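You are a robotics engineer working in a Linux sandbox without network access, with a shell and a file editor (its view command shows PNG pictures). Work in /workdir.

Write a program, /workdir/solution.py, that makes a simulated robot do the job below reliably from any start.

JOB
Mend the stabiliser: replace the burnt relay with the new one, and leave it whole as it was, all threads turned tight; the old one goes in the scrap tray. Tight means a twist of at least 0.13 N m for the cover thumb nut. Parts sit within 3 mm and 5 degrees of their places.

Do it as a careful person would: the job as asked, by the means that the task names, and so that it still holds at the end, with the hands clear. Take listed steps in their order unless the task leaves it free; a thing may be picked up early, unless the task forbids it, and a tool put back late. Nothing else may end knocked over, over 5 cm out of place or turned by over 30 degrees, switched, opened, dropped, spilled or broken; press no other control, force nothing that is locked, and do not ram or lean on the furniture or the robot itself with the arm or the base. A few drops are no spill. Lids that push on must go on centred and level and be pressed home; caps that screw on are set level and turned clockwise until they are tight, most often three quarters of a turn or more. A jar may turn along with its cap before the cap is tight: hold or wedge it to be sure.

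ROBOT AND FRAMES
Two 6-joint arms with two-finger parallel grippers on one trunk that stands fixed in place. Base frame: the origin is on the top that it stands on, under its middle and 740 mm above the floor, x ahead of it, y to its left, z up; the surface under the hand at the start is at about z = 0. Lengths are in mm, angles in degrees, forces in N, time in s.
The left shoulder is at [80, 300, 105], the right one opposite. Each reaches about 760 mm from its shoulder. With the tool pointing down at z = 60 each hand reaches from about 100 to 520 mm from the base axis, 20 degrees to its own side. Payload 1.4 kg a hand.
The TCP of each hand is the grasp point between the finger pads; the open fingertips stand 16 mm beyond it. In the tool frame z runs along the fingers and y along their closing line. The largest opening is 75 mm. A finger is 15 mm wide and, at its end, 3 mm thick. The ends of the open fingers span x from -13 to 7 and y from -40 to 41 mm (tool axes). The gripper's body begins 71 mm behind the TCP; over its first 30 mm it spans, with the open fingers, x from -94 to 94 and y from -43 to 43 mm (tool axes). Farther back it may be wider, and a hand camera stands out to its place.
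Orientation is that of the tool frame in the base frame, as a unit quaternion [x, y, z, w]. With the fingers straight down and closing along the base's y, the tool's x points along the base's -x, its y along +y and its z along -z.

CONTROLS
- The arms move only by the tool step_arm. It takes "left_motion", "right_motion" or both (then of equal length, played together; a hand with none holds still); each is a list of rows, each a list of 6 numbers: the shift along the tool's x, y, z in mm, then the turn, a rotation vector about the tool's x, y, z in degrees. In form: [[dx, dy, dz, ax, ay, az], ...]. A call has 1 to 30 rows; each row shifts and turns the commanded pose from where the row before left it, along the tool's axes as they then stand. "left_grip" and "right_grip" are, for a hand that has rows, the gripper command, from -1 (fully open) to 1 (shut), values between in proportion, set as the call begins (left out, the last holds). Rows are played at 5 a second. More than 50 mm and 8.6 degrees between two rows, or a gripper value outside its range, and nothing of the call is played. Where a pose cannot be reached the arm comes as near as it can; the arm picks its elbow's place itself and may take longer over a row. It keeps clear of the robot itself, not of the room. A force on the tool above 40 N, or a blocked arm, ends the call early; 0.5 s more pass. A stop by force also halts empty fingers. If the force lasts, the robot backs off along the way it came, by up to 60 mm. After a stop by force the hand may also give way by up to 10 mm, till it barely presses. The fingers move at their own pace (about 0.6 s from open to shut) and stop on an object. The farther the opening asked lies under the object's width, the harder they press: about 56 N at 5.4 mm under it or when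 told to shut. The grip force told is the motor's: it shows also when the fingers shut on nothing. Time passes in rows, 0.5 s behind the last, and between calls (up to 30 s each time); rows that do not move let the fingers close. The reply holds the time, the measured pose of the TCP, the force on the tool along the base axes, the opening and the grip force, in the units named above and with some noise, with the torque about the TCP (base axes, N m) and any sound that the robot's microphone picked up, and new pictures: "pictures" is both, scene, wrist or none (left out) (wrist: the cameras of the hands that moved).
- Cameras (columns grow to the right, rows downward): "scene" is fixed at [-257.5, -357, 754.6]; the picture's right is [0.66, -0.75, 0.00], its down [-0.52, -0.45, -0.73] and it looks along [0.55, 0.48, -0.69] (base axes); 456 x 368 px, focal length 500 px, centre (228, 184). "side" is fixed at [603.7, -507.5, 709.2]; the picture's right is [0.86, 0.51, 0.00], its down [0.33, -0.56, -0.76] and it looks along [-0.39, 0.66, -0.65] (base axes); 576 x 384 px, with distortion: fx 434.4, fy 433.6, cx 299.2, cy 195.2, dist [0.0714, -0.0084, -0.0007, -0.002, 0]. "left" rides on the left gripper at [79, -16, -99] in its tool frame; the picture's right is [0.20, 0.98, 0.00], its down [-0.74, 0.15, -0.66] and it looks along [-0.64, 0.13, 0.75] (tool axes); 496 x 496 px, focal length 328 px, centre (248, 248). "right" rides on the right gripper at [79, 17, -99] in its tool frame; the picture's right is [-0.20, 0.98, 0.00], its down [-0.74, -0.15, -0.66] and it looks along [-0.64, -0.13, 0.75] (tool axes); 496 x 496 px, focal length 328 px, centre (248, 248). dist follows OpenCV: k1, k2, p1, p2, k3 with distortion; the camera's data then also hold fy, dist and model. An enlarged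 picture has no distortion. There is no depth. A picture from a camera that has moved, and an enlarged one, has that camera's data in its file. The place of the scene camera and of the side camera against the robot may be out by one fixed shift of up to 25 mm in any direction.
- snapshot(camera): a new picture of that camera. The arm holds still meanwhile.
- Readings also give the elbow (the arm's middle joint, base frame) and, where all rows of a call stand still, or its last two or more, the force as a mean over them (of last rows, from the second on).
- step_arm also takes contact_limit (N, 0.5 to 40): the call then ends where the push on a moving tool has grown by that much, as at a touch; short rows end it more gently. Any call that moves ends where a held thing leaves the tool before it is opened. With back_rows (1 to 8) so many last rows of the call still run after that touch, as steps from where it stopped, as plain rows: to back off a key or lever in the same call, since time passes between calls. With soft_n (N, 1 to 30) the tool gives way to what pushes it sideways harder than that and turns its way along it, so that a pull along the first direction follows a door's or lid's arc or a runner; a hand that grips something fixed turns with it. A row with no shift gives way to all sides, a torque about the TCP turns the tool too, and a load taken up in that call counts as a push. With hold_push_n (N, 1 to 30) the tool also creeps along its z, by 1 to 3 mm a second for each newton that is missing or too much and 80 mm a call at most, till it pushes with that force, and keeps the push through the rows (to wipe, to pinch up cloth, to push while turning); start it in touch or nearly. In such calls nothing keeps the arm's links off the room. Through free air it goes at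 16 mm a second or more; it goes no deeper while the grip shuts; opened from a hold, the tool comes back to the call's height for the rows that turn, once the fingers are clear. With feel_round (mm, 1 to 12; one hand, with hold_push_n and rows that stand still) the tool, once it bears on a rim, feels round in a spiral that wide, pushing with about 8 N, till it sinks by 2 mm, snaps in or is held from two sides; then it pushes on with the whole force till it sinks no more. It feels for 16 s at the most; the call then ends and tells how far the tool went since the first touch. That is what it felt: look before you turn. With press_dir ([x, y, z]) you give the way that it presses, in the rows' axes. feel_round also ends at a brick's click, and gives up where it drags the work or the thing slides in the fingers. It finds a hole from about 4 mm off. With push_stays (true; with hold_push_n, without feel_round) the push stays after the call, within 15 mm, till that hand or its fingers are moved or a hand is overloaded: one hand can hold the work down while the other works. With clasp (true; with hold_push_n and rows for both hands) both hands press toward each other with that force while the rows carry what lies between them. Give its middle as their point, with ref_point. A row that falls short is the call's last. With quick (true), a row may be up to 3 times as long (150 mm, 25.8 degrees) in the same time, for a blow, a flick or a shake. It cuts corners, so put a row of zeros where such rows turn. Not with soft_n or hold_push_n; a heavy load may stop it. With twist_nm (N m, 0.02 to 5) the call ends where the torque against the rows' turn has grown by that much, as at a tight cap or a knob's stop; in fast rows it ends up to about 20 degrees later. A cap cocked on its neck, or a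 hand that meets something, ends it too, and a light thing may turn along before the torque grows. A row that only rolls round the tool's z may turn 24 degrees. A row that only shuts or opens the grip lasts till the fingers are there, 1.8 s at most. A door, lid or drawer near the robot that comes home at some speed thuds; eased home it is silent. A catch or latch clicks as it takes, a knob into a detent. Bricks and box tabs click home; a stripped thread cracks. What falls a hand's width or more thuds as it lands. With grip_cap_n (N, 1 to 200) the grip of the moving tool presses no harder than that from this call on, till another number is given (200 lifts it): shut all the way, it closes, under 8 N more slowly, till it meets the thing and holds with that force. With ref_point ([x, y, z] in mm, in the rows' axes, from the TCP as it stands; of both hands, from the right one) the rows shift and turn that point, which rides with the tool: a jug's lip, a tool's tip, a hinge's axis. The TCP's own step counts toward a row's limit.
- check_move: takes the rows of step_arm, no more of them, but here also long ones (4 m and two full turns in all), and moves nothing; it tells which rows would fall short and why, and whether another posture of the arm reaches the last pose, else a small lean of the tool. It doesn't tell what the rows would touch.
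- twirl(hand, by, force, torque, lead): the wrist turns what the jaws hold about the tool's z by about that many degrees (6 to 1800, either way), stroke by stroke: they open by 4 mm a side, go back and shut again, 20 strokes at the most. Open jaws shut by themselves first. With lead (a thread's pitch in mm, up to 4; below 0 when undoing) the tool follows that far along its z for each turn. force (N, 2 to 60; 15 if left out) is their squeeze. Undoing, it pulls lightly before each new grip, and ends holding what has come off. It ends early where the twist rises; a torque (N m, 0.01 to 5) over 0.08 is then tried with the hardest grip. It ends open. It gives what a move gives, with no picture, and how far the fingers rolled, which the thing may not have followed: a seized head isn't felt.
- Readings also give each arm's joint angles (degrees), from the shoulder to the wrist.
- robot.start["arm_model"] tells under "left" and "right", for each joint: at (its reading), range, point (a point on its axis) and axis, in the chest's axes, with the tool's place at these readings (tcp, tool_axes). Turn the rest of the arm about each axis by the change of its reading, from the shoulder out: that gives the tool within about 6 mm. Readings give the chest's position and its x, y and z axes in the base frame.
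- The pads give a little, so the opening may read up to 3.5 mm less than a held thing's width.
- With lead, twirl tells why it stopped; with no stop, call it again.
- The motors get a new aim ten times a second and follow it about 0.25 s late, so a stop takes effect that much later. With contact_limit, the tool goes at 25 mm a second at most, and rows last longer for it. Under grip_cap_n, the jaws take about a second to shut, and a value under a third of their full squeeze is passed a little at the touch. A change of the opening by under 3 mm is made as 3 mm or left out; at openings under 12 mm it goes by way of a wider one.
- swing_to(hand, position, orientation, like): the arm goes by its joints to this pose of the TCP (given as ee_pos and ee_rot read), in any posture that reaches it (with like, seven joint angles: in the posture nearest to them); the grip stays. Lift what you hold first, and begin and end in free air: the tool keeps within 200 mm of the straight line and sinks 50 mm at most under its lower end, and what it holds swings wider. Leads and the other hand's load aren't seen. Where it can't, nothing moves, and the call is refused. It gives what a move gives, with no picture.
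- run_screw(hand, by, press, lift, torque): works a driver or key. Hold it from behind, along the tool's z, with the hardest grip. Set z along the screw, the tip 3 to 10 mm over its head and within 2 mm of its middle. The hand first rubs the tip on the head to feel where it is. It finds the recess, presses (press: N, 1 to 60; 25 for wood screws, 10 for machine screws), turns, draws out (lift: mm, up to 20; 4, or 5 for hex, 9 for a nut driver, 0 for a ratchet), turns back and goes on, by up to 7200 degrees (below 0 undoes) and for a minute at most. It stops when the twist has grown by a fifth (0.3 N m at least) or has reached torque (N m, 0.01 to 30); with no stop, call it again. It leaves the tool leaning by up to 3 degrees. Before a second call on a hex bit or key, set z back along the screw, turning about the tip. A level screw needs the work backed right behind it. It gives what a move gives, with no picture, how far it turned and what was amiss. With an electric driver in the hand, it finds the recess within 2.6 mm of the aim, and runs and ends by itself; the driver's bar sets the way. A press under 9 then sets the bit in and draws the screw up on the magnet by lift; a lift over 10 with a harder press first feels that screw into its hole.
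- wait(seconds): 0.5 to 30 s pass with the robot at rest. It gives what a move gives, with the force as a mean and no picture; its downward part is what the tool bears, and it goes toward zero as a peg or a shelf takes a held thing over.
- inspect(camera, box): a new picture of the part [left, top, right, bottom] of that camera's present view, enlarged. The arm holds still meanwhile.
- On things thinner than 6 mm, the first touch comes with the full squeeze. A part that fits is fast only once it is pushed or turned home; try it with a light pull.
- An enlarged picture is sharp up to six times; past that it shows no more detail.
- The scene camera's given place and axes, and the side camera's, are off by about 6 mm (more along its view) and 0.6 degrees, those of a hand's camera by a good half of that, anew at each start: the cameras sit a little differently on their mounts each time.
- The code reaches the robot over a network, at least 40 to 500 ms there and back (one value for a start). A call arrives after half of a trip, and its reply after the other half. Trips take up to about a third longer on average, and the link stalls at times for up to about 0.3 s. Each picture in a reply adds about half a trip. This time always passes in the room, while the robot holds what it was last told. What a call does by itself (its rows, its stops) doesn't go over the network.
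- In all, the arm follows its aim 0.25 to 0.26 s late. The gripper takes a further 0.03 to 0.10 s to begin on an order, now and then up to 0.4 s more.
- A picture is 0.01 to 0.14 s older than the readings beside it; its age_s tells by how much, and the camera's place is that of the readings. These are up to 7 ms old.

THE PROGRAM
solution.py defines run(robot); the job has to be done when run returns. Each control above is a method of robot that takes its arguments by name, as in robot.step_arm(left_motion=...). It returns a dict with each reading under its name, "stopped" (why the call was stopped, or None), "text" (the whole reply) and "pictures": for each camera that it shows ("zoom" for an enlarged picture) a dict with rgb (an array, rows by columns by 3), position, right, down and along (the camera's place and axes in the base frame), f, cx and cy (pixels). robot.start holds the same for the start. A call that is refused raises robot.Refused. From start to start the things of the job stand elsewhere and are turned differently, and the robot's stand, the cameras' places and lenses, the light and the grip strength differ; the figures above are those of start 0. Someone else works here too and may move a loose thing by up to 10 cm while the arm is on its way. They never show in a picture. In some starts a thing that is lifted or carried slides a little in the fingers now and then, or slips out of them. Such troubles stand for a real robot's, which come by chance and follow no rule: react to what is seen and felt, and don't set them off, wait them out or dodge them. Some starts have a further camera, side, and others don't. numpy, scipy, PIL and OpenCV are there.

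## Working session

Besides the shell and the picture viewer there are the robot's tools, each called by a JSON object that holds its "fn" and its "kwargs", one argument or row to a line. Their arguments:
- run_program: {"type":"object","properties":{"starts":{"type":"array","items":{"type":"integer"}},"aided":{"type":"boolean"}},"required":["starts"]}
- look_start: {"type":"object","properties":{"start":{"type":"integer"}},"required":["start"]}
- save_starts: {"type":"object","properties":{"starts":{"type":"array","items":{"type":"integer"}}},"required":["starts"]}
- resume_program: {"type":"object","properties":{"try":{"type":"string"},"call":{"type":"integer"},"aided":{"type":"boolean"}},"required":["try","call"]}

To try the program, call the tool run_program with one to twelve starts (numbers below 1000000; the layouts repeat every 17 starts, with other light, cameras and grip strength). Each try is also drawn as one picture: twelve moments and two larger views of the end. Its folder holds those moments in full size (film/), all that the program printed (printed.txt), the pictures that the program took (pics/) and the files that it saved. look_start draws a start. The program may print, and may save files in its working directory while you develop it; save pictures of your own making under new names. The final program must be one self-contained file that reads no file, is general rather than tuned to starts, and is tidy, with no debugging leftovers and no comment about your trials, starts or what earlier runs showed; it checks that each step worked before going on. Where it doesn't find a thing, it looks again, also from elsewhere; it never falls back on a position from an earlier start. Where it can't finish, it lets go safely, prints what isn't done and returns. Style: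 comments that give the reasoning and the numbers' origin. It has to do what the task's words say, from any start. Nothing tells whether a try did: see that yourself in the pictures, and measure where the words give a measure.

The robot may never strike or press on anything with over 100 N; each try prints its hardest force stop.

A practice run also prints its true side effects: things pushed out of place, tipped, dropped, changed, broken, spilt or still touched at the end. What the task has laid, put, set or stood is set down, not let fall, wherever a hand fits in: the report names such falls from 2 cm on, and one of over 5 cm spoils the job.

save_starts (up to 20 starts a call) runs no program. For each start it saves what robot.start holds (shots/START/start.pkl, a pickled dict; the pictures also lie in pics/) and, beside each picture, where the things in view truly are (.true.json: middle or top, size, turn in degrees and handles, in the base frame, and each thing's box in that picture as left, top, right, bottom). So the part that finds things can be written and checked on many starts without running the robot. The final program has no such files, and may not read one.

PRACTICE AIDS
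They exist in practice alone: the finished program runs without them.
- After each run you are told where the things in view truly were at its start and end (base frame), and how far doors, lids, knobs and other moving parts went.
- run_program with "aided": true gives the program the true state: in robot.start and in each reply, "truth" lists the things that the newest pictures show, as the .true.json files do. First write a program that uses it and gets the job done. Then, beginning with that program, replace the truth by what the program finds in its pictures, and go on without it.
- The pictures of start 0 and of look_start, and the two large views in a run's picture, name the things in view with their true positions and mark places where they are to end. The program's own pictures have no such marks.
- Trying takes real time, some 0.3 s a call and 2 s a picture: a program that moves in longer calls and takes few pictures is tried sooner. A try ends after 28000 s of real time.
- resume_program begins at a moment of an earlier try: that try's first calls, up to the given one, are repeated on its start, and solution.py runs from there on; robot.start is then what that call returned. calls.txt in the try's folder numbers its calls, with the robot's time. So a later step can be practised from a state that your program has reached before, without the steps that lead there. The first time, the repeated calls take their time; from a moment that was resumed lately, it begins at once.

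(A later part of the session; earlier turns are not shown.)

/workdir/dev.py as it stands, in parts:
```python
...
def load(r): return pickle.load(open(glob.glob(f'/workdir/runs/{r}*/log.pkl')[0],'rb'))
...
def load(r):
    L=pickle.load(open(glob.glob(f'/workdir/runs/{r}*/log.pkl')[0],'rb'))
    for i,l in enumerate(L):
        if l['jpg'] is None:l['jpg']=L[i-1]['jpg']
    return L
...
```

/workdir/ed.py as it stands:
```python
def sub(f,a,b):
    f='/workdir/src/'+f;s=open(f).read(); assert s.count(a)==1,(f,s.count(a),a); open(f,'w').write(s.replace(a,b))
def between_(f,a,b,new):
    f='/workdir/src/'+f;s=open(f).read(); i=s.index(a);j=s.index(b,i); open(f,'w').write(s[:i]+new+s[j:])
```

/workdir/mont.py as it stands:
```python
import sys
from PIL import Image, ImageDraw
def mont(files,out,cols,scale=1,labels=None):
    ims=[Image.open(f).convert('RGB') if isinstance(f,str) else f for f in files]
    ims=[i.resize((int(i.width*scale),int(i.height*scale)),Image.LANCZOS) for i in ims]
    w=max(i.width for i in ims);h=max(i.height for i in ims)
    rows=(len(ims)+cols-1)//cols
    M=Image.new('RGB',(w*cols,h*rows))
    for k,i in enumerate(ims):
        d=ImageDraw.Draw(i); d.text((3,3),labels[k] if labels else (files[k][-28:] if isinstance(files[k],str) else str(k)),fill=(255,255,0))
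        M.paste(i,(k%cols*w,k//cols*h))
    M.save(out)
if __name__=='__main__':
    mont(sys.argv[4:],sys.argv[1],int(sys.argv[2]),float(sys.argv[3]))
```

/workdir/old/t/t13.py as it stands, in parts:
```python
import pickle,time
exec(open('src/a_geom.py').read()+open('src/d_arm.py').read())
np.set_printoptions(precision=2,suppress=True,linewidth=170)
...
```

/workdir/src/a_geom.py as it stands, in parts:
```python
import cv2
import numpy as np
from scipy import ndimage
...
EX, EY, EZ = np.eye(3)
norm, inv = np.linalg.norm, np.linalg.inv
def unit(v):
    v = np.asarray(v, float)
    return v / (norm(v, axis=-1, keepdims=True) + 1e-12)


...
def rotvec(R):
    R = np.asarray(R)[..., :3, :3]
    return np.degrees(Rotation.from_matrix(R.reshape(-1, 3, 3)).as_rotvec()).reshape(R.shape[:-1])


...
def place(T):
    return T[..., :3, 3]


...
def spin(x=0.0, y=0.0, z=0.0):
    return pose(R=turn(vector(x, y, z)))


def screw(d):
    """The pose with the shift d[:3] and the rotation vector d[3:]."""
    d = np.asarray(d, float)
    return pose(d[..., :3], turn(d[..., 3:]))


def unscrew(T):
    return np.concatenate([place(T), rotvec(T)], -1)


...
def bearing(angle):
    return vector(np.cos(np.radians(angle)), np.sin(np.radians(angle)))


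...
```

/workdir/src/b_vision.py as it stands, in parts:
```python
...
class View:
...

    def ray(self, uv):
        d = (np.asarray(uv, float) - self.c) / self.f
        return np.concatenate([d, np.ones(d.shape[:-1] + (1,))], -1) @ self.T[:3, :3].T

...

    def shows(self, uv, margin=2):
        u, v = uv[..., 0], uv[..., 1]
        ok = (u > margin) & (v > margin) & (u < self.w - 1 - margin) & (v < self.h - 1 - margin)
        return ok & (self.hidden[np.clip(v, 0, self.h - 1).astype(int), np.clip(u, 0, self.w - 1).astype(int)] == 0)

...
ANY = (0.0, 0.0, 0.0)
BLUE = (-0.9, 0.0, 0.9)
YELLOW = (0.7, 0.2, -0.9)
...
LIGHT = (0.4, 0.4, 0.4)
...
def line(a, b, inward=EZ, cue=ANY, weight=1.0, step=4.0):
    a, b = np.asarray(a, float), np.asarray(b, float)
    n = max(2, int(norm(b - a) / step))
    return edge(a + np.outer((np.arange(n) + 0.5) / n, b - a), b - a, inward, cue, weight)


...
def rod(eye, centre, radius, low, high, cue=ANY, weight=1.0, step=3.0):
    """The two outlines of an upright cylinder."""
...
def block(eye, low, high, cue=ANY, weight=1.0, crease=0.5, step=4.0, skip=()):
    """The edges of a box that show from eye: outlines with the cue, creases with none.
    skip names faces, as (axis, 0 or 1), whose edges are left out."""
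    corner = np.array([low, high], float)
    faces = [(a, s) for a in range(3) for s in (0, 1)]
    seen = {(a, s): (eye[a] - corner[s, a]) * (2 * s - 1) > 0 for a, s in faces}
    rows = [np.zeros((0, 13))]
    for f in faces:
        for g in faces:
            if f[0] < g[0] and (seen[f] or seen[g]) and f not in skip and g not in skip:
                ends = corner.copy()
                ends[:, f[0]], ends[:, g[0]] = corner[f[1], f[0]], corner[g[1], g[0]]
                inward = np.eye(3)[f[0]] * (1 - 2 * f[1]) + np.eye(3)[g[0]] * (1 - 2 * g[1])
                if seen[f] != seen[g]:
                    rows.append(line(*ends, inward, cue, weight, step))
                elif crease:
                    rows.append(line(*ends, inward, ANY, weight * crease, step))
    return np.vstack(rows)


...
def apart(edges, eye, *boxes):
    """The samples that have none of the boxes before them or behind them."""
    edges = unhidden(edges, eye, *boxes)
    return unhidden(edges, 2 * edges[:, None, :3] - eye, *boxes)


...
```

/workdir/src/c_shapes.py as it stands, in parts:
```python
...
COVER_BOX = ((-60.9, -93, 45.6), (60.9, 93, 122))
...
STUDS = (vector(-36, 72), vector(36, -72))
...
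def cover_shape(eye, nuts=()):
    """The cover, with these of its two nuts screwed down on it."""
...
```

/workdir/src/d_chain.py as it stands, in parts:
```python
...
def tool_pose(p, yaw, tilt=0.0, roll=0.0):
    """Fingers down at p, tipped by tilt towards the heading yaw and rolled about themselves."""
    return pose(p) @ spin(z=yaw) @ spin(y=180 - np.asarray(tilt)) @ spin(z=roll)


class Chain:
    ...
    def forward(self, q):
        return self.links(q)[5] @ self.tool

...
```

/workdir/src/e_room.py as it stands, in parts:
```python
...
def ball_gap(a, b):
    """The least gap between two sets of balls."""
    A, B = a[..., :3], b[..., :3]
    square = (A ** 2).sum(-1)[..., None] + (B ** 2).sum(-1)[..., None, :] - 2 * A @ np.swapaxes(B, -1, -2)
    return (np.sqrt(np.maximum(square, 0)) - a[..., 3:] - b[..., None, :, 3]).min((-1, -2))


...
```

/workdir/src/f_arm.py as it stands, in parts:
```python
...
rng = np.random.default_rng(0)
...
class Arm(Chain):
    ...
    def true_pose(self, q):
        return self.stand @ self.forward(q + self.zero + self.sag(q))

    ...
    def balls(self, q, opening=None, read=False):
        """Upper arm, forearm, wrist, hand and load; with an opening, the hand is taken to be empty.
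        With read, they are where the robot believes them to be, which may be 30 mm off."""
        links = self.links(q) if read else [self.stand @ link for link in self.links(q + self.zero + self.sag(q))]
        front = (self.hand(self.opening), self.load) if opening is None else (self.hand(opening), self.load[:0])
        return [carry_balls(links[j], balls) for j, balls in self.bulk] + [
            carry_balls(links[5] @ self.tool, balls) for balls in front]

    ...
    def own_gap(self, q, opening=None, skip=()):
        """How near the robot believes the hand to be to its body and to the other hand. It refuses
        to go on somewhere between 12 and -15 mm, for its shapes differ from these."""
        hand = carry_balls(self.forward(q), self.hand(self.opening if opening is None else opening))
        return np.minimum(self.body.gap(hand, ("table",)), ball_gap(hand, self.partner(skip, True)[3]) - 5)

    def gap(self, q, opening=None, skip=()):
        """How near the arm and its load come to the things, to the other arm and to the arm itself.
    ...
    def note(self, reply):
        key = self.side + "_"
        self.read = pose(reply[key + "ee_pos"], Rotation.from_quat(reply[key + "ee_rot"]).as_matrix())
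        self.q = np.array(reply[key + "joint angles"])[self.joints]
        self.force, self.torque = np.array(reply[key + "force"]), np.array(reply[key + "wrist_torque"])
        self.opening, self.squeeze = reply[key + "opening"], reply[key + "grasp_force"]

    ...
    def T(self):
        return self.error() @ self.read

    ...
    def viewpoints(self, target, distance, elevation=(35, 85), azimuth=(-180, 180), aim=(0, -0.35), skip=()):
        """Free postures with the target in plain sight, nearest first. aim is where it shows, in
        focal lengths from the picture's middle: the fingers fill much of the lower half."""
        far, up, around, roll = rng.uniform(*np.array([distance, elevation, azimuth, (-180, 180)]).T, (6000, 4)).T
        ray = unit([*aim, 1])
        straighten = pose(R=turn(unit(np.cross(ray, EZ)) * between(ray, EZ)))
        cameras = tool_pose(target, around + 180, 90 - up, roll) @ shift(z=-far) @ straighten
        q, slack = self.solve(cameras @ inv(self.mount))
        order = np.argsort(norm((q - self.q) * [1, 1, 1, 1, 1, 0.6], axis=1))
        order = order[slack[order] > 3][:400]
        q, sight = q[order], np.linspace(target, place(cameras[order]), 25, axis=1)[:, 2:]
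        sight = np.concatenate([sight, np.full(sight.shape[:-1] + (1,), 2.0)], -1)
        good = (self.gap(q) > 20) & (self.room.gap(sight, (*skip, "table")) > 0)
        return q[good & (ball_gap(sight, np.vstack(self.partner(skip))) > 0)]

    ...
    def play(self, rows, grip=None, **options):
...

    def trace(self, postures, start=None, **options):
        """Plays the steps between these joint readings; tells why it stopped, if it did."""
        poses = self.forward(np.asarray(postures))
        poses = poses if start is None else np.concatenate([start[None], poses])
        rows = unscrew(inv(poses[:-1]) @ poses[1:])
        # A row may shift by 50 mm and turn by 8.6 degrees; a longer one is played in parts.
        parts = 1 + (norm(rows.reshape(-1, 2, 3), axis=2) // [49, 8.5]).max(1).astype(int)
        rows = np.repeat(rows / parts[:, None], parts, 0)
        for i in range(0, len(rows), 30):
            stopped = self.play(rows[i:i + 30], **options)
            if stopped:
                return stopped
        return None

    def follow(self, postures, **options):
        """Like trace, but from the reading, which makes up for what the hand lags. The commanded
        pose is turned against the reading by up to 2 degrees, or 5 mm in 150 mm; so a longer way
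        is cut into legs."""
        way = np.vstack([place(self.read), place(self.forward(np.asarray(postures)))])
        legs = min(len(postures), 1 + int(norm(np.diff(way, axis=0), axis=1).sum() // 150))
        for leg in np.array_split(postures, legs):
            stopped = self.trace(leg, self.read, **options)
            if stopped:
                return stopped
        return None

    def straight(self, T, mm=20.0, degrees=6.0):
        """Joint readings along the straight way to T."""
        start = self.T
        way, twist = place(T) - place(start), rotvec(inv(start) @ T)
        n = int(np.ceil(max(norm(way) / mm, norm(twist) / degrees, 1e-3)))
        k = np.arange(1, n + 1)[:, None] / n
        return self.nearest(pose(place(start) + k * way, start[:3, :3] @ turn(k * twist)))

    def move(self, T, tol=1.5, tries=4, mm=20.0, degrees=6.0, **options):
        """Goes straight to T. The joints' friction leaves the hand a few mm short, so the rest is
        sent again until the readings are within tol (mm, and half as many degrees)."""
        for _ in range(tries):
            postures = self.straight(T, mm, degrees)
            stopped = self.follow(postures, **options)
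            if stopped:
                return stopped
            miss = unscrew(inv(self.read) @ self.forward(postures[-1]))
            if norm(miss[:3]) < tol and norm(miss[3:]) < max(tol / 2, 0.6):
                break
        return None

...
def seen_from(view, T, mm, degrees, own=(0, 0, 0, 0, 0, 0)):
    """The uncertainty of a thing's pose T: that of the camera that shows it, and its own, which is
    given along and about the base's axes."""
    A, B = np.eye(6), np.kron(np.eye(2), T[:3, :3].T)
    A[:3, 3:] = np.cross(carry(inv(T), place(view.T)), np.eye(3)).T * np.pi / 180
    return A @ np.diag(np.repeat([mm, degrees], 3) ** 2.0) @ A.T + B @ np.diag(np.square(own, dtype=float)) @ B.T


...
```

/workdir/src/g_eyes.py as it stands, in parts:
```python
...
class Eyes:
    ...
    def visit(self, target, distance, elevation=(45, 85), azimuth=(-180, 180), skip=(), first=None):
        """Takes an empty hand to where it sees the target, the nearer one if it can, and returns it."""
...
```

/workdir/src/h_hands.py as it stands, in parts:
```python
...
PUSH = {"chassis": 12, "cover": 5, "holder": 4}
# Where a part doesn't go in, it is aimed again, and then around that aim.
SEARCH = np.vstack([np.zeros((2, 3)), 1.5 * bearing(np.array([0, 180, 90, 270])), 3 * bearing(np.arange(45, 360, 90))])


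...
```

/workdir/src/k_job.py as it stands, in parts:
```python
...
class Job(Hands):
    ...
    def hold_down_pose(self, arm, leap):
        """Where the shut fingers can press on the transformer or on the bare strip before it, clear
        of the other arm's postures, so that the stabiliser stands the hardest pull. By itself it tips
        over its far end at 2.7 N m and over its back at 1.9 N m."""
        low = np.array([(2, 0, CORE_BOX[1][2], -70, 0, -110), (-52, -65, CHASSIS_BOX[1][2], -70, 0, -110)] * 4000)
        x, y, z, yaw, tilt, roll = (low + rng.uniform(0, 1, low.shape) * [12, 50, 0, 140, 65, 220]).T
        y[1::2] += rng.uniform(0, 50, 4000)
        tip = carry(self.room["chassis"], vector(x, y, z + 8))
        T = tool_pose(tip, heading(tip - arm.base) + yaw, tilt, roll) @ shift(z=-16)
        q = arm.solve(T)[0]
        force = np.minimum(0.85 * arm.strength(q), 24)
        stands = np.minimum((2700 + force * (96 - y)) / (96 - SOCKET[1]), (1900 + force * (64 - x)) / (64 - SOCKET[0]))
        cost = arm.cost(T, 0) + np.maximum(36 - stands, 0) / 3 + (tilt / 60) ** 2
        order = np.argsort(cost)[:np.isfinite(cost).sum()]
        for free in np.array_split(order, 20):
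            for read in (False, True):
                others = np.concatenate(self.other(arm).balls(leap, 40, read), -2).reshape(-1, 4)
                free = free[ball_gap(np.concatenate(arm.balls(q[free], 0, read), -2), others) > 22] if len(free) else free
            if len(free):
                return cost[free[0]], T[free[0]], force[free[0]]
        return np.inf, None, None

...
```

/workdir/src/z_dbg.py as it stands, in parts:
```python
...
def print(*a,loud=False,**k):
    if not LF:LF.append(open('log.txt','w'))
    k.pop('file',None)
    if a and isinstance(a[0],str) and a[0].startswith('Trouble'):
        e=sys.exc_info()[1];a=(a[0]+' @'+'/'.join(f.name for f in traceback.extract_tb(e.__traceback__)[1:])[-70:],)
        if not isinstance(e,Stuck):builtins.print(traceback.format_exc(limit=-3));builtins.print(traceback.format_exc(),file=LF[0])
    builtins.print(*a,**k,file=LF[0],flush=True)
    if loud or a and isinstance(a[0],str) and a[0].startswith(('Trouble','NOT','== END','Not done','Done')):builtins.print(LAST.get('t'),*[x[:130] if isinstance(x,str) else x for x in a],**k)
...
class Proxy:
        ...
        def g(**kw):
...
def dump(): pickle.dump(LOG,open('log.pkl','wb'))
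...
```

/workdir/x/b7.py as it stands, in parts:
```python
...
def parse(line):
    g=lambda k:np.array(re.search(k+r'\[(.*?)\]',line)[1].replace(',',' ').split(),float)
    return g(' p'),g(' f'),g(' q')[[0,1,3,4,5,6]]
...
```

```bash
cd /workdir && cat > x/i2.py <<'E'
exec(open('dev.py').read())
import re
np.set_printoptions(precision=1,suppress=True,linewidth=200,floatmode='fixed',sign=' ')
rows=[]
for d in sorted(glob.glob('runs/045_*')+glob.glob('runs/05*')):
    txt=open(d+'/log.txt').read()
    if 'screw_on/insert' not in txt:continue
    L=pickle.load(open(d+'/log.pkl','rb'))
    n=0;last=None;cur=None
    for l in txt.split('\n'):
        m=re.match(r'  move (.*) (left|right) b',l)
        if m:name,side,n,first=m[1],m[2],0,None
        m=re.match(r'   \[(\d+)\] screw_on/insert/confirm cover',l)
        if m:last=int(m[1])
        m=re.match(r'   lower screw_on/insert \(([\d.]+), .*?\) \[(.*?)\] \[(.*?)\] \[(.*?)\]',l)
        if m:
            n+=1;p=np.array(m[3].split(),float)
            e=L[last-2];g=inv(e['fit'])@e['tool'];R=e['tool'][:3,:3]
            dev=unscrew(inv(g)@tool_pose(19*EZ,0)) if (g[0,0]<0) else unscrew(inv(g)@spin(z=180)@tool_pose(19*EZ,0))
            nut=place(inv(g))
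            cur=dict(run=d[5:],name=name,side=side,n=n,nut=nut,tilt=rotvec(inv(g)@tool_pose(19*EZ,0))[1],off=R.T@(SEARCH[n-1]+p*[1,1,0]),R=R,st=[],ok=p[2]<=8,mount=place(inv(e['tool'])@e['T']),q=e['quality'])
            rows.append(cur)
        m=re.match(r'   stroke \(.*30\) \[(.*?)\]',l)
        if m and cur:cur['st'].append(np.array(m[1].split(),float))
pickle.dump(rows,open('x/i2.pkl','wb'))
for side in 'left','right':
  for r in rows:
    if r['ok'] and r['side']==side:print(r['run'][:3],r['run'][9:].ljust(3),r['name'][:1],side[0],str(r['n']).rjust(2),'nut',r['nut'],f"{r['tilt']:5.1f}",'off',r['off'][:2],'stroke',(r['R'].T@np.mean(r['st'][1:-1],0))[:2] if len(r['st'])>3 else '','mount',r['mount'])
E
python3 -c "exec(open('x/i2.py').read())"
```

```text
045 100 f l  1 nut [-1.2  0.4 19.1]   0.0 off [-0.2  0.3] stroke [ 1.8 -1.3] mount [ 77.3 -16.9 -97.0]
045 86  f l  1 nut [  0.3   0.2  17.6]   0.5 off [-0.8 -0.7] stroke [ 0.8 -0.2] mount [ 78.5 -16.4 -96.4]
045 89  f l  1 nut [  0.6   0.1  18.3]   0.0 off [-0.3 -0.4] stroke [ 1.7 -1.6] mount [ 79.2 -17.3 -99.6]
045 93  f l  1 nut [-1.2  0.3 18.6]   0.2 off [-0.8  0.2] stroke [-0.3  1.0] mount [ 82.2 -19.4 -97.1]
045 95  f l  1 nut [  2.2   0.2  20.4]   0.1 off [-0.2 -0.4] stroke [ 1.8 -1.6] mount [ 77.7 -15.9 -96.0]
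045 97  f l  3 nut [  1.7   0.3  19.6]  -0.0 off [-1.8  0.4] stroke [ 0.1 -0.8] mount [ 76.5 -16.4 -96.6]
045 98  f l  1 nut [-0.3  0.3 21.1]   0.2 off [-0.6 -0.8] stroke [ 0.8 -1.7] mount [ 76.5 -18.9 -96.3]
045 98  s l  1 nut [-0.9 -0.0 18.8]   4.8 off [-0.4  0.0] stroke [ 0.6 -1.8] mount [ 76.5 -18.9 -96.3]
045 99  f l  1 nut [  0.9   0.3  18.9]   0.3 off [-0.9 -0.1] stroke  mount [ 73.1 -19.8 -97.8]
050 106 f l  1 nut [  0.6   0.3  18.0]   0.6 off [-0.5  0.8] stroke [-0.1  1.0] mount [  79.6  -20.0 -103.7]
050 107 f l  1 nut [-0.0  0.1 17.7]   0.9 off [-0.5 -0.2] stroke [-1.1  0.1] mount [ 75.8 -16.7 -96.8]
050 110 f l  1 nut [-1.5  0.1 18.4]   1.0 off [-0.3 -0.3] stroke [-0.3  0.1] mount [ 76.8 -17.2 -98.1]
050 112 f l  1 nut [  0.5   0.3  17.5]   1.1 off [ 0.4  0.3] stroke [ 0.2  0.6] mount [ 83.5 -15.4 -98.3]
050 114 f l  1 nut [  1.3   0.2  18.6]   0.8 off [ 0.2  0.0] stroke [ 0.5  0.6] mount [ 75.4 -19.3 -96.3]
050 115 f l  1 nut [  0.6   0.4  19.2]   1.2 off [-1.0  0.0] stroke [ 0.1 -0.7] mount [ 76.4 -16.7 -96.6]
050 115 s l  1 nut [-0.4  0.2 21.3]   0.6 off [-0.7  0.7] stroke [-0.4 -0.5] mount [ 76.4 -16.7 -96.6]
050 116 f l  1 nut [-0.4  0.0 18.8]   1.0 off [-0.0 -0.5] stroke [ 0.0 -1.1] mount [ 76.1 -15.5 -97.5]
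050 117 f l  1 nut [  0.8   0.2  18.7]   1.2 off [ 0.1 -0.8] stroke [ 0.2 -0.9] mount [  80.1  -18.7 -103.0]
051 111 f l  1 nut [-1.4  0.1 17.6]   1.4 off [ 0.1  0.4] stroke [-0.5  1.0] mount [  86.0  -18.5 -103.1]
051 118 f l  1 nut [  1.4   0.3  18.6]   1.6 off [-1.1  0.8] stroke [-0.5  0.5] mount [ 73.8 -18.0 -97.0]
051 119 f l  1 nut [-0.4  0.2 19.6]   1.4 off [-0.9 -0.1] stroke [-0.1 -0.6] mount [  77.6  -15.2 -103.8]
051 120 f l  1 nut [  0.2   0.1  18.4]   1.7 off [ 0.9 -0.1] stroke [ 1.5 -0.2] mount [  79.3  -20.7 -102.8]
051 122 f l  1 nut [ 0.8 -0.0 16.7]   1.8 off [-0.9 -0.5] stroke [ 0.2 -1.4] mount [ 75.2 -14.9 -97.1]
051 123 f l  1 nut [  0.4   0.1  17.2]   0.4 off [ 0.1 -0.0] stroke [ 1.0 -0.8] mount [  76.8  -15.5 -101.2]
051 124 f l  1 nut [  0.6   0.1  19.7]   1.0 off [-0.9  0.0] stroke [-0.2 -0.2] mount [  79.8  -22.6 -101.0]
051 127 f l  1 nut [-0.7  0.3 18.1]   1.1 off [-0.9  0.6] stroke [-0.0 -0.3] mount [  79.5  -18.0 -102.4]
051 128 f l  1 nut [  0.1   0.1  16.5]   1.3 off [-0.9 -0.4] stroke [ 0.2 -1.4] mount [ 77.2 -20.5 -96.0]
045 100 s r  1 nut [ 0.2 -0.2 19.1]   0.3 off [-0.1  0.3] stroke [ 0.1  0.5] mount [  76.7   19.3 -100.4]
045 101 f r  2 nut [ 1.3 -0.3 19.8]   0.4 off [-0.4 -0.3] stroke [ 1.2 -0.6] mount [  82.5   16.3 -105.0]
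045 86  s r  1 nut [-0.1 -0.0 17.7]   4.5 off [ 0.2  0.7] stroke [ 0.4  0.2] mount [  80.6   15.9 -100.7]
045 89  s r  1 nut [ 0.5 -0.0 19.0]   0.4 off [ 0.6  0.6] stroke [ 0.8  1.1] mount [  79.3   17.0 -101.8]
045 91  f r  1 nut [-1.0 -0.2 19.7]   0.1 off [ 0.3 -0.3] stroke [ 1.7 -0.5] mount [ 77.5  16.0 -96.8]
045 91  s r  1 nut [-1.1 -0.0 19.7]   1.0 off [ 0.3  1.1] stroke [ 1.5  0.6] mount [ 77.5  16.0 -96.8]
045 93  s r  1 nut [ 0.8 -0.3 19.8]   0.7 off [ 0.1 -0.7] stroke [ 0.8 -0.6] mount [ 75.7  17.9 -95.3]
045 95  s r 10 nut [-0.1 -0.0 22.1]  -0.0 off [ 1.6 -1.1] stroke [ 2.7 -1.4] mount [ 76.0  12.9 -95.6]
045 96  f r  1 nut [ 0.1 -0.2 18.6]   0.2 off [ 0.1  0.0] stroke [ 0.3 -0.1] mount [  81.8   15.0 -103.1]
045 96  s r  2 nut [-1.0 -0.3 19.1]   0.6 off [-1.2 -0.0] stroke [ 0.2 -1.2] mount [  81.8   15.0 -103.1]
045 97  s r  1 nut [-0.4 -0.1 19.2]   0.1 off [-0.7 -1.0] stroke [ 0.7 -1.5] mount [ 71.7  14.1 -92.7]
050 106 s r  1 nut [ 0.3 -0.0 19.4]   1.1 off [-0.2 -0.4] stroke [-0.2 -0.5] mount [ 78.6  16.9 -98.8]
050 107 s r  1 nut [ 0.8 -0.0 19.6]   1.1 off [-1.1  0.5] stroke [-0.2  0.1] mount [ 79.3  18.7 -98.1]
050 108 f r  2 nut [ 0.8 -0.0 17.0]   1.1 off [ 0.3 -1.5] stroke [ 1.6 -1.0] mount [ 76.9  19.2 -98.9]
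050 108 s r  1 nut [  0.4   0.0  20.2]   1.0 off [-0.3 -0.8] stroke [ 0.6 -0.7] mount [ 76.9  19.2 -98.9]
050 109 f r  1 nut [-1.9 -0.1 21.2]   2.0 off [-0.7  0.9] stroke [-1.8  1.5] mount [ 78.4  18.0 -93.4]
050 109 s r  1 nut [ 0.3 -0.2 19.8]   1.3 off [-0.8 -0.1] stroke [-0.7  0.3] mount [ 78.4  18.0 -93.4]
050 110 s r  1 nut [-0.8 -0.2 18.9]   0.5 off [-0.3 -0.4] stroke [-0.1 -0.1] mount [ 75.9  14.9 -97.7]
050 112 s r  1 nut [-1.1 -0.2 18.9]   0.7 off [-0.6 -0.3] stroke [-0.1 -0.1] mount [ 71.7  14.2 -91.2]
050 113 f r  2 nut [-1.2 -0.1 18.9]   1.5 off [-0.7 -0.3] stroke [-0.5 -0.7] mount [ 76.0  14.0 -97.3]
050 113 s r  1 nut [ 1.1 -0.1 19.3]   0.8 off [ 0.4 -1.1] stroke [ 1.0 -1.2] mount [ 76.0  14.0 -97.3]
050 114 s r  3 nut [-1.3 -0.2 19.1]   0.9 off [-1.9 -1.0] stroke [-0.6 -1.1] mount [ 77.6  17.8 -96.0]
050 116 s r  2 nut [-0.5 -0.2 17.2]   0.7 off [ 1.2  0.1] stroke [ 1.0  0.8] mount [  84.2   16.7 -101.3]
050 117 s r  4 nut [ 0.7 -0.0 19.2]   1.1 off [ 1.6  0.7] stroke [ 1.4  0.7] mount [ 76.6  17.8 -93.1]
051 111 s r  1 nut [-0.4 -0.1 17.4]   1.1 off [-0.8 -0.0] stroke [-1.5 -0.0] mount [ 77.9  15.9 -98.6]
051 118 s r  1 nut [-0.1 -0.2 17.9]   0.8 off [ 0.0  0.3] stroke [ 0.6 -0.1] mount [ 76.3  13.4 -95.1]
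051 119 s r  3 nut [ 1.5 -0.2 19.1]   0.0 off [ 0.5 -1.7] stroke [ 0.9 -1.7] mount [ 79.5  17.9 -97.2]
051 120 s r  4 nut [ 0.9 -0.1 19.1]   1.8 off [-0.1  1.7] stroke [ 0.3  0.7] mount [ 79.6  15.5 -93.1]
051 121 f r  1 nut [ 1.7 -0.3 26.1]   0.7 off [ 1.0 -1.5] stroke [ 1.8 -1.9] mount [  81.9   17.8 -101.7]
051 121 s r  1 nut [-1.4 -0.3 17.2]   1.1 off [ 0.2 -0.7] stroke [ 0.7 -0.7] mount [  81.9   17.8 -101.7]
051 122 s r  3 nut [ 3.1 -0.3 17.9]   1.4 off [ 1.0 -0.8] stroke [ 1.9 -1.1] mount [ 73.0  16.2 -93.5]
051 123 s r  9 nut [ 2.1 -0.0 16.3]   2.7 off [ 2.4  1.2] stroke [ 1.2  1.5] mount [  82.4   18.9 -106.1]
051 124 s r  2 nut [ 4.9 -0.2 17.9]   1.4 off [ 0.7 -0.1] stroke [ 1.6 -0.4] mount [ 74.2  12.3 -95.9]
051 125 f r  1 nut [ 0.1 -0.2 19.6]   1.0 off [ 0.7  0.7] stroke [ 0.4  0.9] mount [  81.2   14.8 -100.0]
051 125 s r  1 nut [-1.7 -0.2 18.3]   0.9 off [-0.0 -0.3] stroke [ 1.1 -1.2] mount [  81.2   14.8 -100.0]
051 126 f r  1 nut [ 0.2 -0.2 19.5]   2.0 off [-0.2  1.0] stroke [ 0.2  0.0] mount [  82.7   15.0 -101.3]
051 126 s r  2 nut [-1.1 -0.2 18.7]   1.8 off [-0.4 -0.1] stroke [ 1.4 -1.9] mount [  82.7   15.0 -101.3]
051 127 s r  1 nut [ 2.9 -0.2 17.3]   1.0 off [ 0.7 -0.2] stroke [ 1.1 -0.2] mount [ 82.5  16.0 -96.9]
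051 128 s r  1 nut [-0.7 -0.1 16.8]   0.7 off [ 0.5 -0.5] stroke [ 1.0 -0.1] mount [ 77.3  15.3 -97.2]
```

```bash
cd /workdir && cat > x/m1.py <<'E'
import glob,re,numpy as np
for f in sorted(glob.glob('runs/05*/log.txt')):
    t=open(f).read()
    if '== 7' not in t:continue
    pull=[l for l in t.split('\n') if l.startswith('   bear') and l.split()[1].endswith('pull')]
    fz=lambda l:float(re.findall(r'\[(.*?)\]',l)[1].split()[2])
    plug=[l for l in t.split('\n') if l.startswith('   bear') and l.split()[1].endswith('plug')]
    keys=[sorted(map(float,re.findall(r'key (-?[\d.]+)',l)))[-2:] for l in t.split('\n') if ' -> ' in l]
    conf=[(float(m[3]),m[2],int(m[4]),m[1][-14:]) for m in re.finditer(r'\] (\S*confirm) (\D+) ([\d.]+) (\d+)',t)]
    conf=sorted(conf)[:2]
    press=re.findall(r'press \[.*?\] (.*)',t)
    print(f[5:17],'pull',len(pull),min(map(fz,pull)),press[-1],'plug',len(plug),max(map(fz,plug)),'key',[round(b-a,2) for a,b in keys],[(c[0],c[1][:5],c[2]) for c in conf])
E
python3 x/m1.py
```

```text
Traceback (most recent call last):
  File "/workdir/x/m1.py", line 12, in <module>
    print(f[5:17],'pull',len(pull),min(map(fz,pull)),press[-1],'plug',len(plug),max(map(fz,plug)),'key',[round(b-a,2) for a,b in keys],[(c[0],c[1][:5],c[2]) for c in conf])
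                                   ~~~^^^^^^^^^^^^^^
ValueError: min() iterable argument is empty
```

```bash
cd /workdir && grep -m3 "bear" runs/051_start123/log.txt | cut -c1-150; sed -i "s/l.split()\[1\].endswith('pull')/l.split()[1]=='pull'/; s/l.startswith('   bear')/l.startswith('   bear ')/g" x/m1.py; grep "   bear" runs/051_start123/log.txt | awk '{print $2}' | sort | uniq -c
```

```text
   bear n/keep_bearing/_lean l [190.6 -42.5  54.2] [-4.2 -3.8 10.2] [ 1.3 -1.3  0.5] 0.0 [2.1]
   bear n/keep_bearing/_lean l [188.2 -43.1  52.7] [ 0.5  0.5 15.7] [ 0.7 -0.8  0.1] 0.0 [1.4]
   bear n/keep_bearing/_lean l [188.7 -42.9  52.8] [-0.3 -0.6 15.9] [ 1.8 -1.1  0.7] 0.0 [2.1]
     35 l/keep_bearing/_lean
      6 n/keep_bearing/_lean
      6 plug/_lean
      2 plug/ease/_lean
     11 pull/_lean
      1 pull/ease/_lean
```

```bash
cd /workdir && sed -i "s/l.split()\[1\]=='pull'/l.split()[1]=='pull\/_lean'/; s/l.split()\[1\].endswith('plug')/l.split()[1]=='plug\/_lean'/" x/m1.py; python3 x/m1.py
```

```text
050_start106 pull 7 -20.8 53.0 20 19.6 0 plug 6 21.6 key [0.8, 0.17] [(0.0, 'chass', 0), (0.0, 'chass', 0)]
050_start107 pull 7 -20.7 56.0 20 18.0 0 plug 6 20.8 key [0.8, 0.38] [(0.0, 'chass', 0), (0.0, 'chass', 0)]
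050_start108 pull 7 -19.5 55.0 16 15.2 0 plug 6 20.5 key [0.48, 0.5] [(0.0, 'chass', 0), (0.0, 'chass', 0)]
050_start109 pull 8 -19.7 57.0 17 16.3 0 plug 8 26.5 key [0.64, 0.45] [(0.0, 'chass', 0), (0.0, 'chass', 0)]
050_start110 pull 10 -23.1 43.0 23 21.8 0 plug 3 18.9 key [0.8, 0.24] [(0.0, 'chass', 0), (0.0, 'chass', 0)]
050_start112 pull 11 -25.1 41.0 24 21.7 0 plug 7 22.3 key [0.74, 0.31] [(0.0, 'chass', 0), (0.0, 'chass', 0)]
050_start113 pull 10 -26.2 65.0 15 14.4 0 plug 9 27.2 key [0.77, 0.32] [(0.0, 'chass', 0), (0.0, 'chass', 0)]
050_start114 pull 9 -20.5 44.0 23 22.4 1 plug 6 18.7 key [0.79, 0.29] [(0.0, 'chass', 0), (0.0, 'chass', 0)]
050_start115 pull 8 -25.6 50.0 24 23.5 0 plug 4 24.5 key [0.78, 0.32] [(0.0, 'chass', 0), (0.0, 'chass', 0)]
050_start116 pull 11 -24.6 44.0 22 20.8 0 plug 7 21.5 key [0.76, 0.22] [(0.0, 'chass', 0), (0.0, 'chass', 0)]
050_start117 pull 10 -25.7 55.0 21 20.4 0 plug 7 23.3 key [0.8, 0.44] [(0.0, 'chass', 0), (0.0, 'chass', 0)]
051_start111 pull 7 -20.7 61.0 16 13.9 0 plug 7 21.5 key [0.8, 0.34] [(0.0, 'chass', 0), (0.0, 'chass', 0)]
051_start118 pull 11 -24.2 63.0 16 16.0 0 plug 6 20.6 key [0.74, 0.35] [(0.0, 'chass', 0), (0.0, 'chass', 0)]
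051_start119 pull 10 -23.0 62.0 19 16.8 0 plug 6 20.1 key [0.78, 0.39] [(0.0, 'chass', 0), (0.0, 'chass', 0)]
051_start120 pull 9 -24.3 40.0 24 23.1 0 plug 6 20.2 key [0.58, 0.32] [(0.0, 'chass', 0), (0.0, 'chass', 0)]
051_start121 pull 10 -22.3 59.0 16 15.0 0 plug 8 26.7 key [0.57, 0.37] [(0.0, 'chass', 0), (0.0, 'chass', 0)]
051_start122 pull 12 -28.2 59.0 20 17.0 0 plug 7 22.9 key [0.79, 0.5] [(0.0, 'chass', 0), (0.0, 'chass', 0)]
051_start123 pull 11 -25.6 61.0 19 14.9 0 plug 6 18.8 key [0.78, 0.29] [(0.0, 'chass', 0), (0.0, 'chass', 0)]
051_start124 pull 10 -26.5 44.0 21 20.5 0 plug 8 24.0 key [0.78, 0.35] [(0.0, 'chass', 0), (0.0, 'chass', 0)]
051_start125 pull 11 -25.8 57.0 16 15.1 1 plug 8 26.8 key [0.49, 0.49] [(0.0, 'chass', 0), (0.0, 'chass', 0)]
051_start126 pull 8 -22.3 61.0 17 16.1 0 plug 7 21.2 key [0.78, 0.35] [(0.0, 'chass', 0), (0.0, 'chass', 0)]
051_start127 pull 9 -22.8 38.0 24 21.5 0 plug 6 21.0 key [0.78, 0.46] [(0.0, 'chass', 0), (0.0, 'chass', 0)]
051_start128 pull 9 -21.6 43.0 24 22.1 0 plug 6 21.4 key [0.8, 0.44] [(0.0, 'chass', 0), (0.0, 'chass', 0)]
```

```bash
cd /workdir && python3 - <<'E'
exec(open('/workdir/ed.py').read())
sub('h_hands.py','''# Where a part doesn't go in, it is aimed again, and then around that aim.
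SEARCH = np.vstack([np.zeros((2, 3)), 1.5 * bearing(np.array([0, 180, 90, 270])), 3 * bearing(np.arange(45, 360, 90))])
''','''# A part goes in from about 1.2 mm off, and the aim may err by 3. So where it doesn't go in, it is
# aimed again, and then on two rings around that aim, from side to side.
SEARCH = np.vstack([np.zeros((2, 3)), 1.6 * bearing(np.arange(6) * 180 + np.arange(6) // 2 * 60),
                    3.1 * bearing(np.arange(12) * 150)])
''')
E
cat src/[a-y]_*.py > /tmp/s.py; python3 - <<'E'
import ast,re,collections
s=open('/tmp/s.py').read();t=ast.parse(s)
names=collections.Counter(re.findall(r'[A-Za-z_][A-Za-z_0-9]*',re.sub(r'#.*','',re.sub(r'""".*?"""','',s,flags=re.S))))
defs=set()
for n in ast.walk(t):
    if isinstance(n,(ast.FunctionDef,ast.ClassDef)):defs.add(n.name)
    if isinstance(n,ast.Name) and isinstance(n.ctx,ast.Store):defs.add(n.id)
    if isinstance(n,ast.Attribute) and isinstance(n.ctx,ast.Store):defs.add(n.attr)
print([d for d in defs if names[d]<2])
# attributes only stored
loads={n.attr for n in ast.walk(t) if isinstance(n,ast.Attribute) and isinstance(n.ctx,ast.Load)}
print([n.attr for n in ast.walk(t) if isinstance(n,ast.Attribute) and isinstance(n.ctx,ast.Store) and n.attr not in loads])
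for f in ast.walk(t):
    if isinstance(f,ast.FunctionDef):
        L={n.id for n in ast.walk(f) if isinstance(n,ast.Name) and isinstance(n.ctx,ast.Load)}
        S={n.id for n in ast.walk(f) if isinstance(n,ast.Name) and isinstance(n.ctx,ast.Store)}|{a.arg for a in f.args.args}
        if S-L-{'_','self'}:print(f.name,S-L-{'_','self'})
E
awk 'length>120{print FILENAME":"FNR": "$0}' src/[a-y]_*.py; grep -n "skip=\|block(" src/c_shapes.py src/b_vision.py; grep -n "\.move(.*degrees\|\.move(.*options\|pace\|aim=" src/[a-y]_*.py
```

```text
['on_level', '__contains__', '__getitem__']
['squeeze']
leaflet_shape {'eye'}
src/c_shapes.py:44:     studs = [rod(eye, s, 3.9, 48, 118, YELLOW) for s in STUDS] + [rod(eye, s, 2.7, 124, 131, LIGHT, 1, 2) for s in STUDS]
src/f_arm.py:140:         return np.min([self.room.gap(front, skip), self.body.gap(front, ("table",)), ball_gap(front, upper), links - 12, arms,
src/f_arm.py:155:                 fine = (norm(place(self.true_pose(high)) - place(above), axis=-1) < 3) & (self.gap(high, opening, skip) > 1)
src/f_arm.py:437:     weights = np.array([inv(np.linalg.cholesky(fit.cov + seen_from(view, fit.T, 0.4, 0.12))) for _, view, fit in sights])
src/f_arm.py:438:     seen = np.array([inv(fit.T) @ view.T @ inv(view.read @ arm.mount) @ arm.forward(view.q) for arm, view, fit in sights])
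src/g_eyes.py:213:             drawn = [fits[k % len(fits)].T @ centre @ screw(rng.normal(size=6) * spread) @ inv(centre) for k in range(32)]
src/k_job.py:206:                 free = free[ball_gap(np.concatenate(arm.balls(q[free], 0, read), -2), others) > 22] if len(free) else free
src/k_job.py:296:         camera = self.visit(place(tray) + 30 * EZ, (170, 260), (60, 88), skip=("burnt relay",), first=first) or self.cameras[0]
src/c_shapes.py:34:    rows = [block(eye, *COVER_BOX, BLUE, 1, 0.4, step=5)]
src/b_vision.py:100:def block(eye, low, high, cue=ANY, weight=1.0, crease=0.5, step=4.0, skip=()):
src/b_vision.py:241:        for blur in np.geomspace(max(reach / 9, 1.5), 1.0, 9):
src/e_room.py:18:    return np.linspace([*a, first], [*b, last], n)
src/e_room.py:27:        axes = [np.linspace(a + radius, b - radius, int(np.ceil((b - a - 2 * radius) / (1.5 * wanted))) + 1)
src/f_arm.py:164:        way = np.linspace(a, b, int(np.clip(abs(b - a).max() / 2.5, 4, 50)) + 1)
src/f_arm.py:233:    def viewpoints(self, target, distance, elevation=(35, 85), azimuth=(-180, 180), aim=(0, -0.35), skip=()):
src/f_arm.py:243:        q, sight = q[order], np.linspace(target, place(cameras[order]), 25, axis=1)[:, 2:]
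src/f_arm.py:381:    def go(self, goal, pace=1.0, grip=None):
src/f_arm.py:387:            way = self.forward(np.linspace(postures[-1], q, 20))
src/f_arm.py:389:            n = int(np.ceil(max(run[0] / 32, run[1] / 6.5, abs(q - postures[-1]).max() / 6, 1) / pace))
src/f_arm.py:390:            postures += list(np.linspace(postures[-1], q, n + 1)[1:])
src/g_eyes.py:246:            last = shift(z=np.linspace(0, middle(name, stances(name)[0])[2] - near[2], 4)) @ self.room[name]
src/h_hands.py:150:        space = self.room.gap(np.c_[x, y, np.full((len(x), 2), (20, radius))][:, None], (name, "table"))
src/h_hands.py:152:            space = np.minimum(space, norm(vector(x, y) - self.spared, axis=1) - radius - size("cover"))
src/h_hands.py:153:        free = space > 25
src/h_hands.py:155:        return places.reshape(-1, 4, 4), np.repeat(np.maximum(size(name) / 2 + 75 - space[free], 0) / 25, 18)
src/h_hands.py:260:                            along = pose(np.outer(np.linspace(0, run + 12, 5), way)) @ tools[k]
src/k_job.py:36:            return self.on_nut(arm, centre, np.linspace(a, b, int(abs(b - a) // 23.5) + 2))
src/k_job.py:228:                leap = np.linspace(q, arm.wound(q, [0, 0, -arm.strength(q), 0, 0, 0]), 4)
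```

```bash
cd /workdir && grep -n "\.move(\|\.follow(\|\.trace(\|\.straight(\|viewpoints(\|\.lean(" src/[a-y]_*.py | cut -c1-150; grep -n "self.fitted.discard(name)" src/k_job.py
```

```text
src/f_arm.py:233:    def viewpoints(self, target, distance, elevation=(35, 85), azimuth=(-180, 180), aim=(0, -0.35), skip=()):
src/f_arm.py:300:            stopped = self.trace(leg, self.read, **options)
src/f_arm.py:317:            postures = self.straight(T, mm, degrees)
src/f_arm.py:318:            stopped = self.follow(postures, **options)
src/f_arm.py:349:        return self.trace([self.wound(self.q, felt)] + [self.wound(self.q, felt + change)] * 3)
src/f_arm.py:371:            self.follow(self.straight(shift(z=height - 3) @ T))
src/f_arm.py:378:            self.lean((lead - 4) * EZ)
src/f_arm.py:391:        stopped = self.follow(postures[1:] + [goal] * 2)
src/g_eyes.py:113:            postures = arm.viewpoints(target, distance, elevation, azimuth, skip=(*skip, "arms"))
src/g_eyes.py:323:                postures = arm.viewpoints(place(S) + 110 * EZ, (170, 270) if good else (230, 330), (30, 88),
src/g_eyes.py:350:                arm.move(arm.facing(arm.base + [200, arm.mirror * 60, height]), tries=1)
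src/h_hands.py:75:        arm.move(shift(z=30) @ T, tries=1)
src/h_hands.py:76:        arm.move(shift(z=13) @ T, tries=1)
src/h_hands.py:90:            arm.move(shift(z=z) @ start, tries=1, mm=10)
src/h_hands.py:94:                arm.lean(-z * EZ)
src/h_hands.py:107:        arm.move(shift(z=12) @ goal @ arm.grasp, tries=1)
src/h_hands.py:122:            arm.move(shift(z=rim + 14) @ pose(offset) @ goal @ arm.grasp, mm=10)
src/h_hands.py:276:        arm.move(shift(z=30) @ tool, tries=1)
src/h_hands.py:279:        arm.move(pose(way + 12 * unit(way)) @ tool, tries=2, mm=8)
src/h_hands.py:281:        arm.move(pose(way) @ tool, tries=1)
src/k_job.py:39:        arm.move(self.on_nut(arm, centre, start), tol=1.2, tries=2)
src/k_job.py:62:            arm.move(self.on_nut(arm, centre + height * EZ, roll), tries=2)
src/k_job.py:68:                arm.lean(14 * EZ)
src/k_job.py:74:                arm.lean(-14 * EZ)
src/k_job.py:94:        arm.move(self.on_nut(arm, centre + 5 * EZ, arm.rolled()), tries=2)
src/k_job.py:120:            arm.lean((0, 0, 0), -np.clip(1 + missing / 0.07, 0, 4) * EZ)
src/k_job.py:246:            arm.move(shift(z=5) @ press, tries=2)
src/k_job.py:280:        arm.move(shift(z=max(risen, HEIGHTS["burnt relay"][0])) @ start, tries=1)
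44:            self.fitted.discard(name)
70:                    self.fitted.discard(name)
```

```bash
cd /workdir && python3 - <<'E'
exec(open('/workdir/ed.py').read())
between_('b_vision.py','    def ray(self, uv):','    def shows(','')
sub('b_vision.py','''def block(eye, low, high, cue=ANY, weight=1.0, crease=0.5, step=4.0, skip=()):
    """The edges of a box that show from eye: outlines with the cue, creases with none.
    skip names faces, as (axis, 0 or 1), whose edges are left out."""''','''def block(eye, low, high, cue, step):
    """The edges of a box that show from eye: outlines with the cue, and creases, which are
    fainter, with none and with less weight."""''')
sub('b_vision.py',''' and f not in skip and g not in skip:''',''':''')
sub('b_vision.py','''                if seen[f] != seen[g]:
                    rows.append(line(*ends, inward, cue, weight, step))
                elif crease:
                    rows.append(line(*ends, inward, ANY, weight * crease, step))
''','''                rows.append(line(*ends, inward, *(ANY, 0.4) if seen[f] == seen[g] else (cue, 1), step))
''')
sub('c_shapes.py','block(eye, *COVER_BOX, BLUE, 1, 0.4, step=5)','block(eye, *COVER_BOX, BLUE, 5)')
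sub('c_shapes.py','''    studs = [rod(eye, s, 3.9, 48, 118, YELLOW) for s in STUDS] + [rod(eye, s, 2.7, 124, 131, LIGHT, 1, 2) for s in STUDS]
''','''    studs = [rod(eye, stud, 3.9, 48, 118, YELLOW) for stud in STUDS]
    studs += [rod(eye, stud, 2.7, 124, 131, LIGHT, 1, 2) for stud in STUDS]
''')
sub('f_arm.py','''        return np.min([self.room.gap(front, skip), self.body.gap(front, ("table",)), ball_gap(front, upper), links - 12, arms,
                       self.own_gap(q, opening, skip)], 0)''','''        return np.min([self.room.gap(front, skip), self.body.gap(front, ("table",)), ball_gap(front, upper),
                       links - 12, arms, self.own_gap(q, opening, skip)], 0)''')
sub('f_arm.py','''                fine = (norm(place(self.true_pose(high)) - place(above), axis=-1) < 3) & (self.gap(high, opening, skip) > 1)
''','''                fine = norm(place(self.true_pose(high)) - place(above), axis=-1) < 3
                fine &= self.gap(high, opening, skip) > 1
''')
sub('f_arm.py','''    weights = np.array([inv(np.linalg.cholesky(fit.cov + seen_from(view, fit.T, 0.4, 0.12))) for _, view, fit in sights])
    seen = np.array([inv(fit.T) @ view.T @ inv(view.read @ arm.mount) @ arm.forward(view.q) for arm, view, fit in sights])
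''','''    weights = inv(np.linalg.cholesky([fit.cov + seen_from(view, fit.T, 0.4, 0.12) for _, view, fit in sights]))
    seen = np.array([inv(fit.T) @ view.T @ inv(view.read @ arm.mount) @ arm.forward(view.q)
                     for arm, view, fit in sights])
''')
sub('f_arm.py','''        self.opening, self.squeeze = reply[key + "opening"], reply[key + "grasp_force"]''','''        self.opening = reply[key + "opening"]''')
sub('f_arm.py','''    def viewpoints(self, target, distance, elevation=(35, 85), azimuth=(-180, 180), aim=(0, -0.35), skip=()):
        """Free postures with the target in plain sight, nearest first. aim is where it shows, in
        focal lengths from the picture's middle: the fingers fill much of the lower half."""''','''    def viewpoints(self, target, distance, elevation, azimuth=(-180, 180), skip=()):
        """Free postures with the target in plain sight, nearest first. It shows above the
        picture's middle, for the fingers fill much of the lower half."""''')
sub('f_arm.py','ray = unit([*aim, 1])','ray = unit([0, -0.35, 1])')
sub('f_arm.py','def trace(self, postures, start=None, **options):','def trace(self, postures, start=None):')
sub('f_arm.py','stopped = self.play(rows[i:i + 30], **options)','stopped = self.play(rows[i:i + 30])')
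sub('f_arm.py','def follow(self, postures, **options):','def follow(self, postures):')
sub('f_arm.py','self.trace(leg, self.read, **options)','self.trace(leg, self.read)')
sub('f_arm.py','''    def straight(self, T, mm=20.0, degrees=6.0):
        """Joint readings along the straight way to T."""''','''    def straight(self, T, mm=20.0):
        """Joint readings along the straight way to T, at most mm and 6 degrees apart."""''')
sub('f_arm.py','norm(twist) / degrees, 1e-3)','norm(twist) / 6, 1e-3)')
sub('f_arm.py','def move(self, T, tol=1.5, tries=4, mm=20.0, degrees=6.0, **options):','def move(self, T, tol=1.5, tries=4, mm=20.0):')
sub('f_arm.py','''            postures = self.straight(T, mm, degrees)
            stopped = self.follow(postures, **options)
''','''            postures = self.straight(T, mm)
            stopped = self.follow(postures)
''')
sub('g_eyes.py','''            drawn = [fits[k % len(fits)].T @ centre @ screw(rng.normal(size=6) * spread) @ inv(centre) for k in range(32)]
            fits += [self.fit(view, name, T, spread / 2) for T in drawn]
''','''            steps = centre @ screw(rng.normal(size=(32, 6)) * spread) @ inv(centre)
            fits += [self.fit(view, name, fits[k % len(fits)].T @ step, spread / 2) for k, step in enumerate(steps)]
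''')
sub('k_job.py','''                free = free[ball_gap(np.concatenate(arm.balls(q[free], 0, read), -2), others) > 22] if len(free) else free
''','''                if len(free):
                    free = free[ball_gap(np.concatenate(arm.balls(q[free], 0, read), -2), others) > 22]
''')
sub('k_job.py','''        camera = self.visit(place(tray) + 30 * EZ, (170, 260), (60, 88), skip=("burnt relay",), first=first) or self.cameras[0]
''','''        camera = self.visit(place(tray) + 30 * EZ, (170, 260), (60, 88), skip=("burnt relay",), first=first)
        camera = camera or self.cameras[0]
''')
sub('a_geom.py','''import cv2
import numpy''','''"""Mends the stabiliser: undoes its two thumb nuts, takes the cover off, pulls the burnt relay and
lays it in the scrap tray, plugs the new one in, puts the cover back and tightens the nuts.

The things are found by fitting their outlines to the pictures. The arms' readings are out by
degrees, so the stabiliser first serves as a target to calibrate them, and every grasp and every
insertion is aimed once more with the camera on the hand that does it. Each step checks its own
outcome; after any trouble the hands draw back, look for what is lost and begin the step anew.
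"""

import cv2
import numpy''')
E
grep -n "\.ray(\|on_level" src/*.py; cat src/[a-y]_*.py > /tmp/s.py; python3 -m pyflakes /tmp/s.py 2>&1 | head; awk 'length>120{print FILENAME":"FNR": "$0}' src/[a-y]_*.py; python3 -c "
exec(open('dev.py').read());print(SEARCH.round(1).T);print(cover_shape(np.array([-300,100,400.]),[0]).shape, cover_shape(np.array([-300,100,400.]),[0])[:,12].sum())
import glob
exec(''.join(open(f).read() for f in sorted(glob.glob('/workdir/old/src_051/[a-y]_*.py'))));print(cover_shape(np.array([-300,100,400.]),[0]).shape, cover_shape(np.array([-300,100,400.]),[0])[:,12].sum())"
```

```text
python3.13: No module named pyflakes
[[ 0.   0.   1.6 -1.6  0.8 -0.8 -0.8  0.8  3.1 -2.7  1.6  0.  -1.5  2.7 -3.1  2.7 -1.6  0.   1.6 -2.7]
 [ 0.   0.   0.   0.   1.4 -1.4  1.4 -1.4  0.   1.5 -2.7  3.1 -2.7  1.5  0.  -1.6  2.7 -3.1  2.7 -1.5]
 [ 0.   0.   0.   0.   0.   0.   0.   0.   0.   0.   0.   0.   0.   0.   0.   0.   0.   0.   0.   0. ]]
(305, 13) 238.9
(305, 13) 238.9
```

```bash
cd /workdir && cp -r src old/src_052 && cat src/[a-y]_*.py > solution.py && python3 -m py_compile solution.py && wc solution.py && grep -n "open(\|pickle\|truth\|time\.\|print" solution.py
```

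```text
  2292  15243 117128 solution.py
387:# up the printed face and z out of it.
2269:                print(f"Trouble: {trouble}.")
2290:            print("Not done:", ", ".join(words for words, _ in steps[k:]) + ".")
2292:    print("Done.")
```

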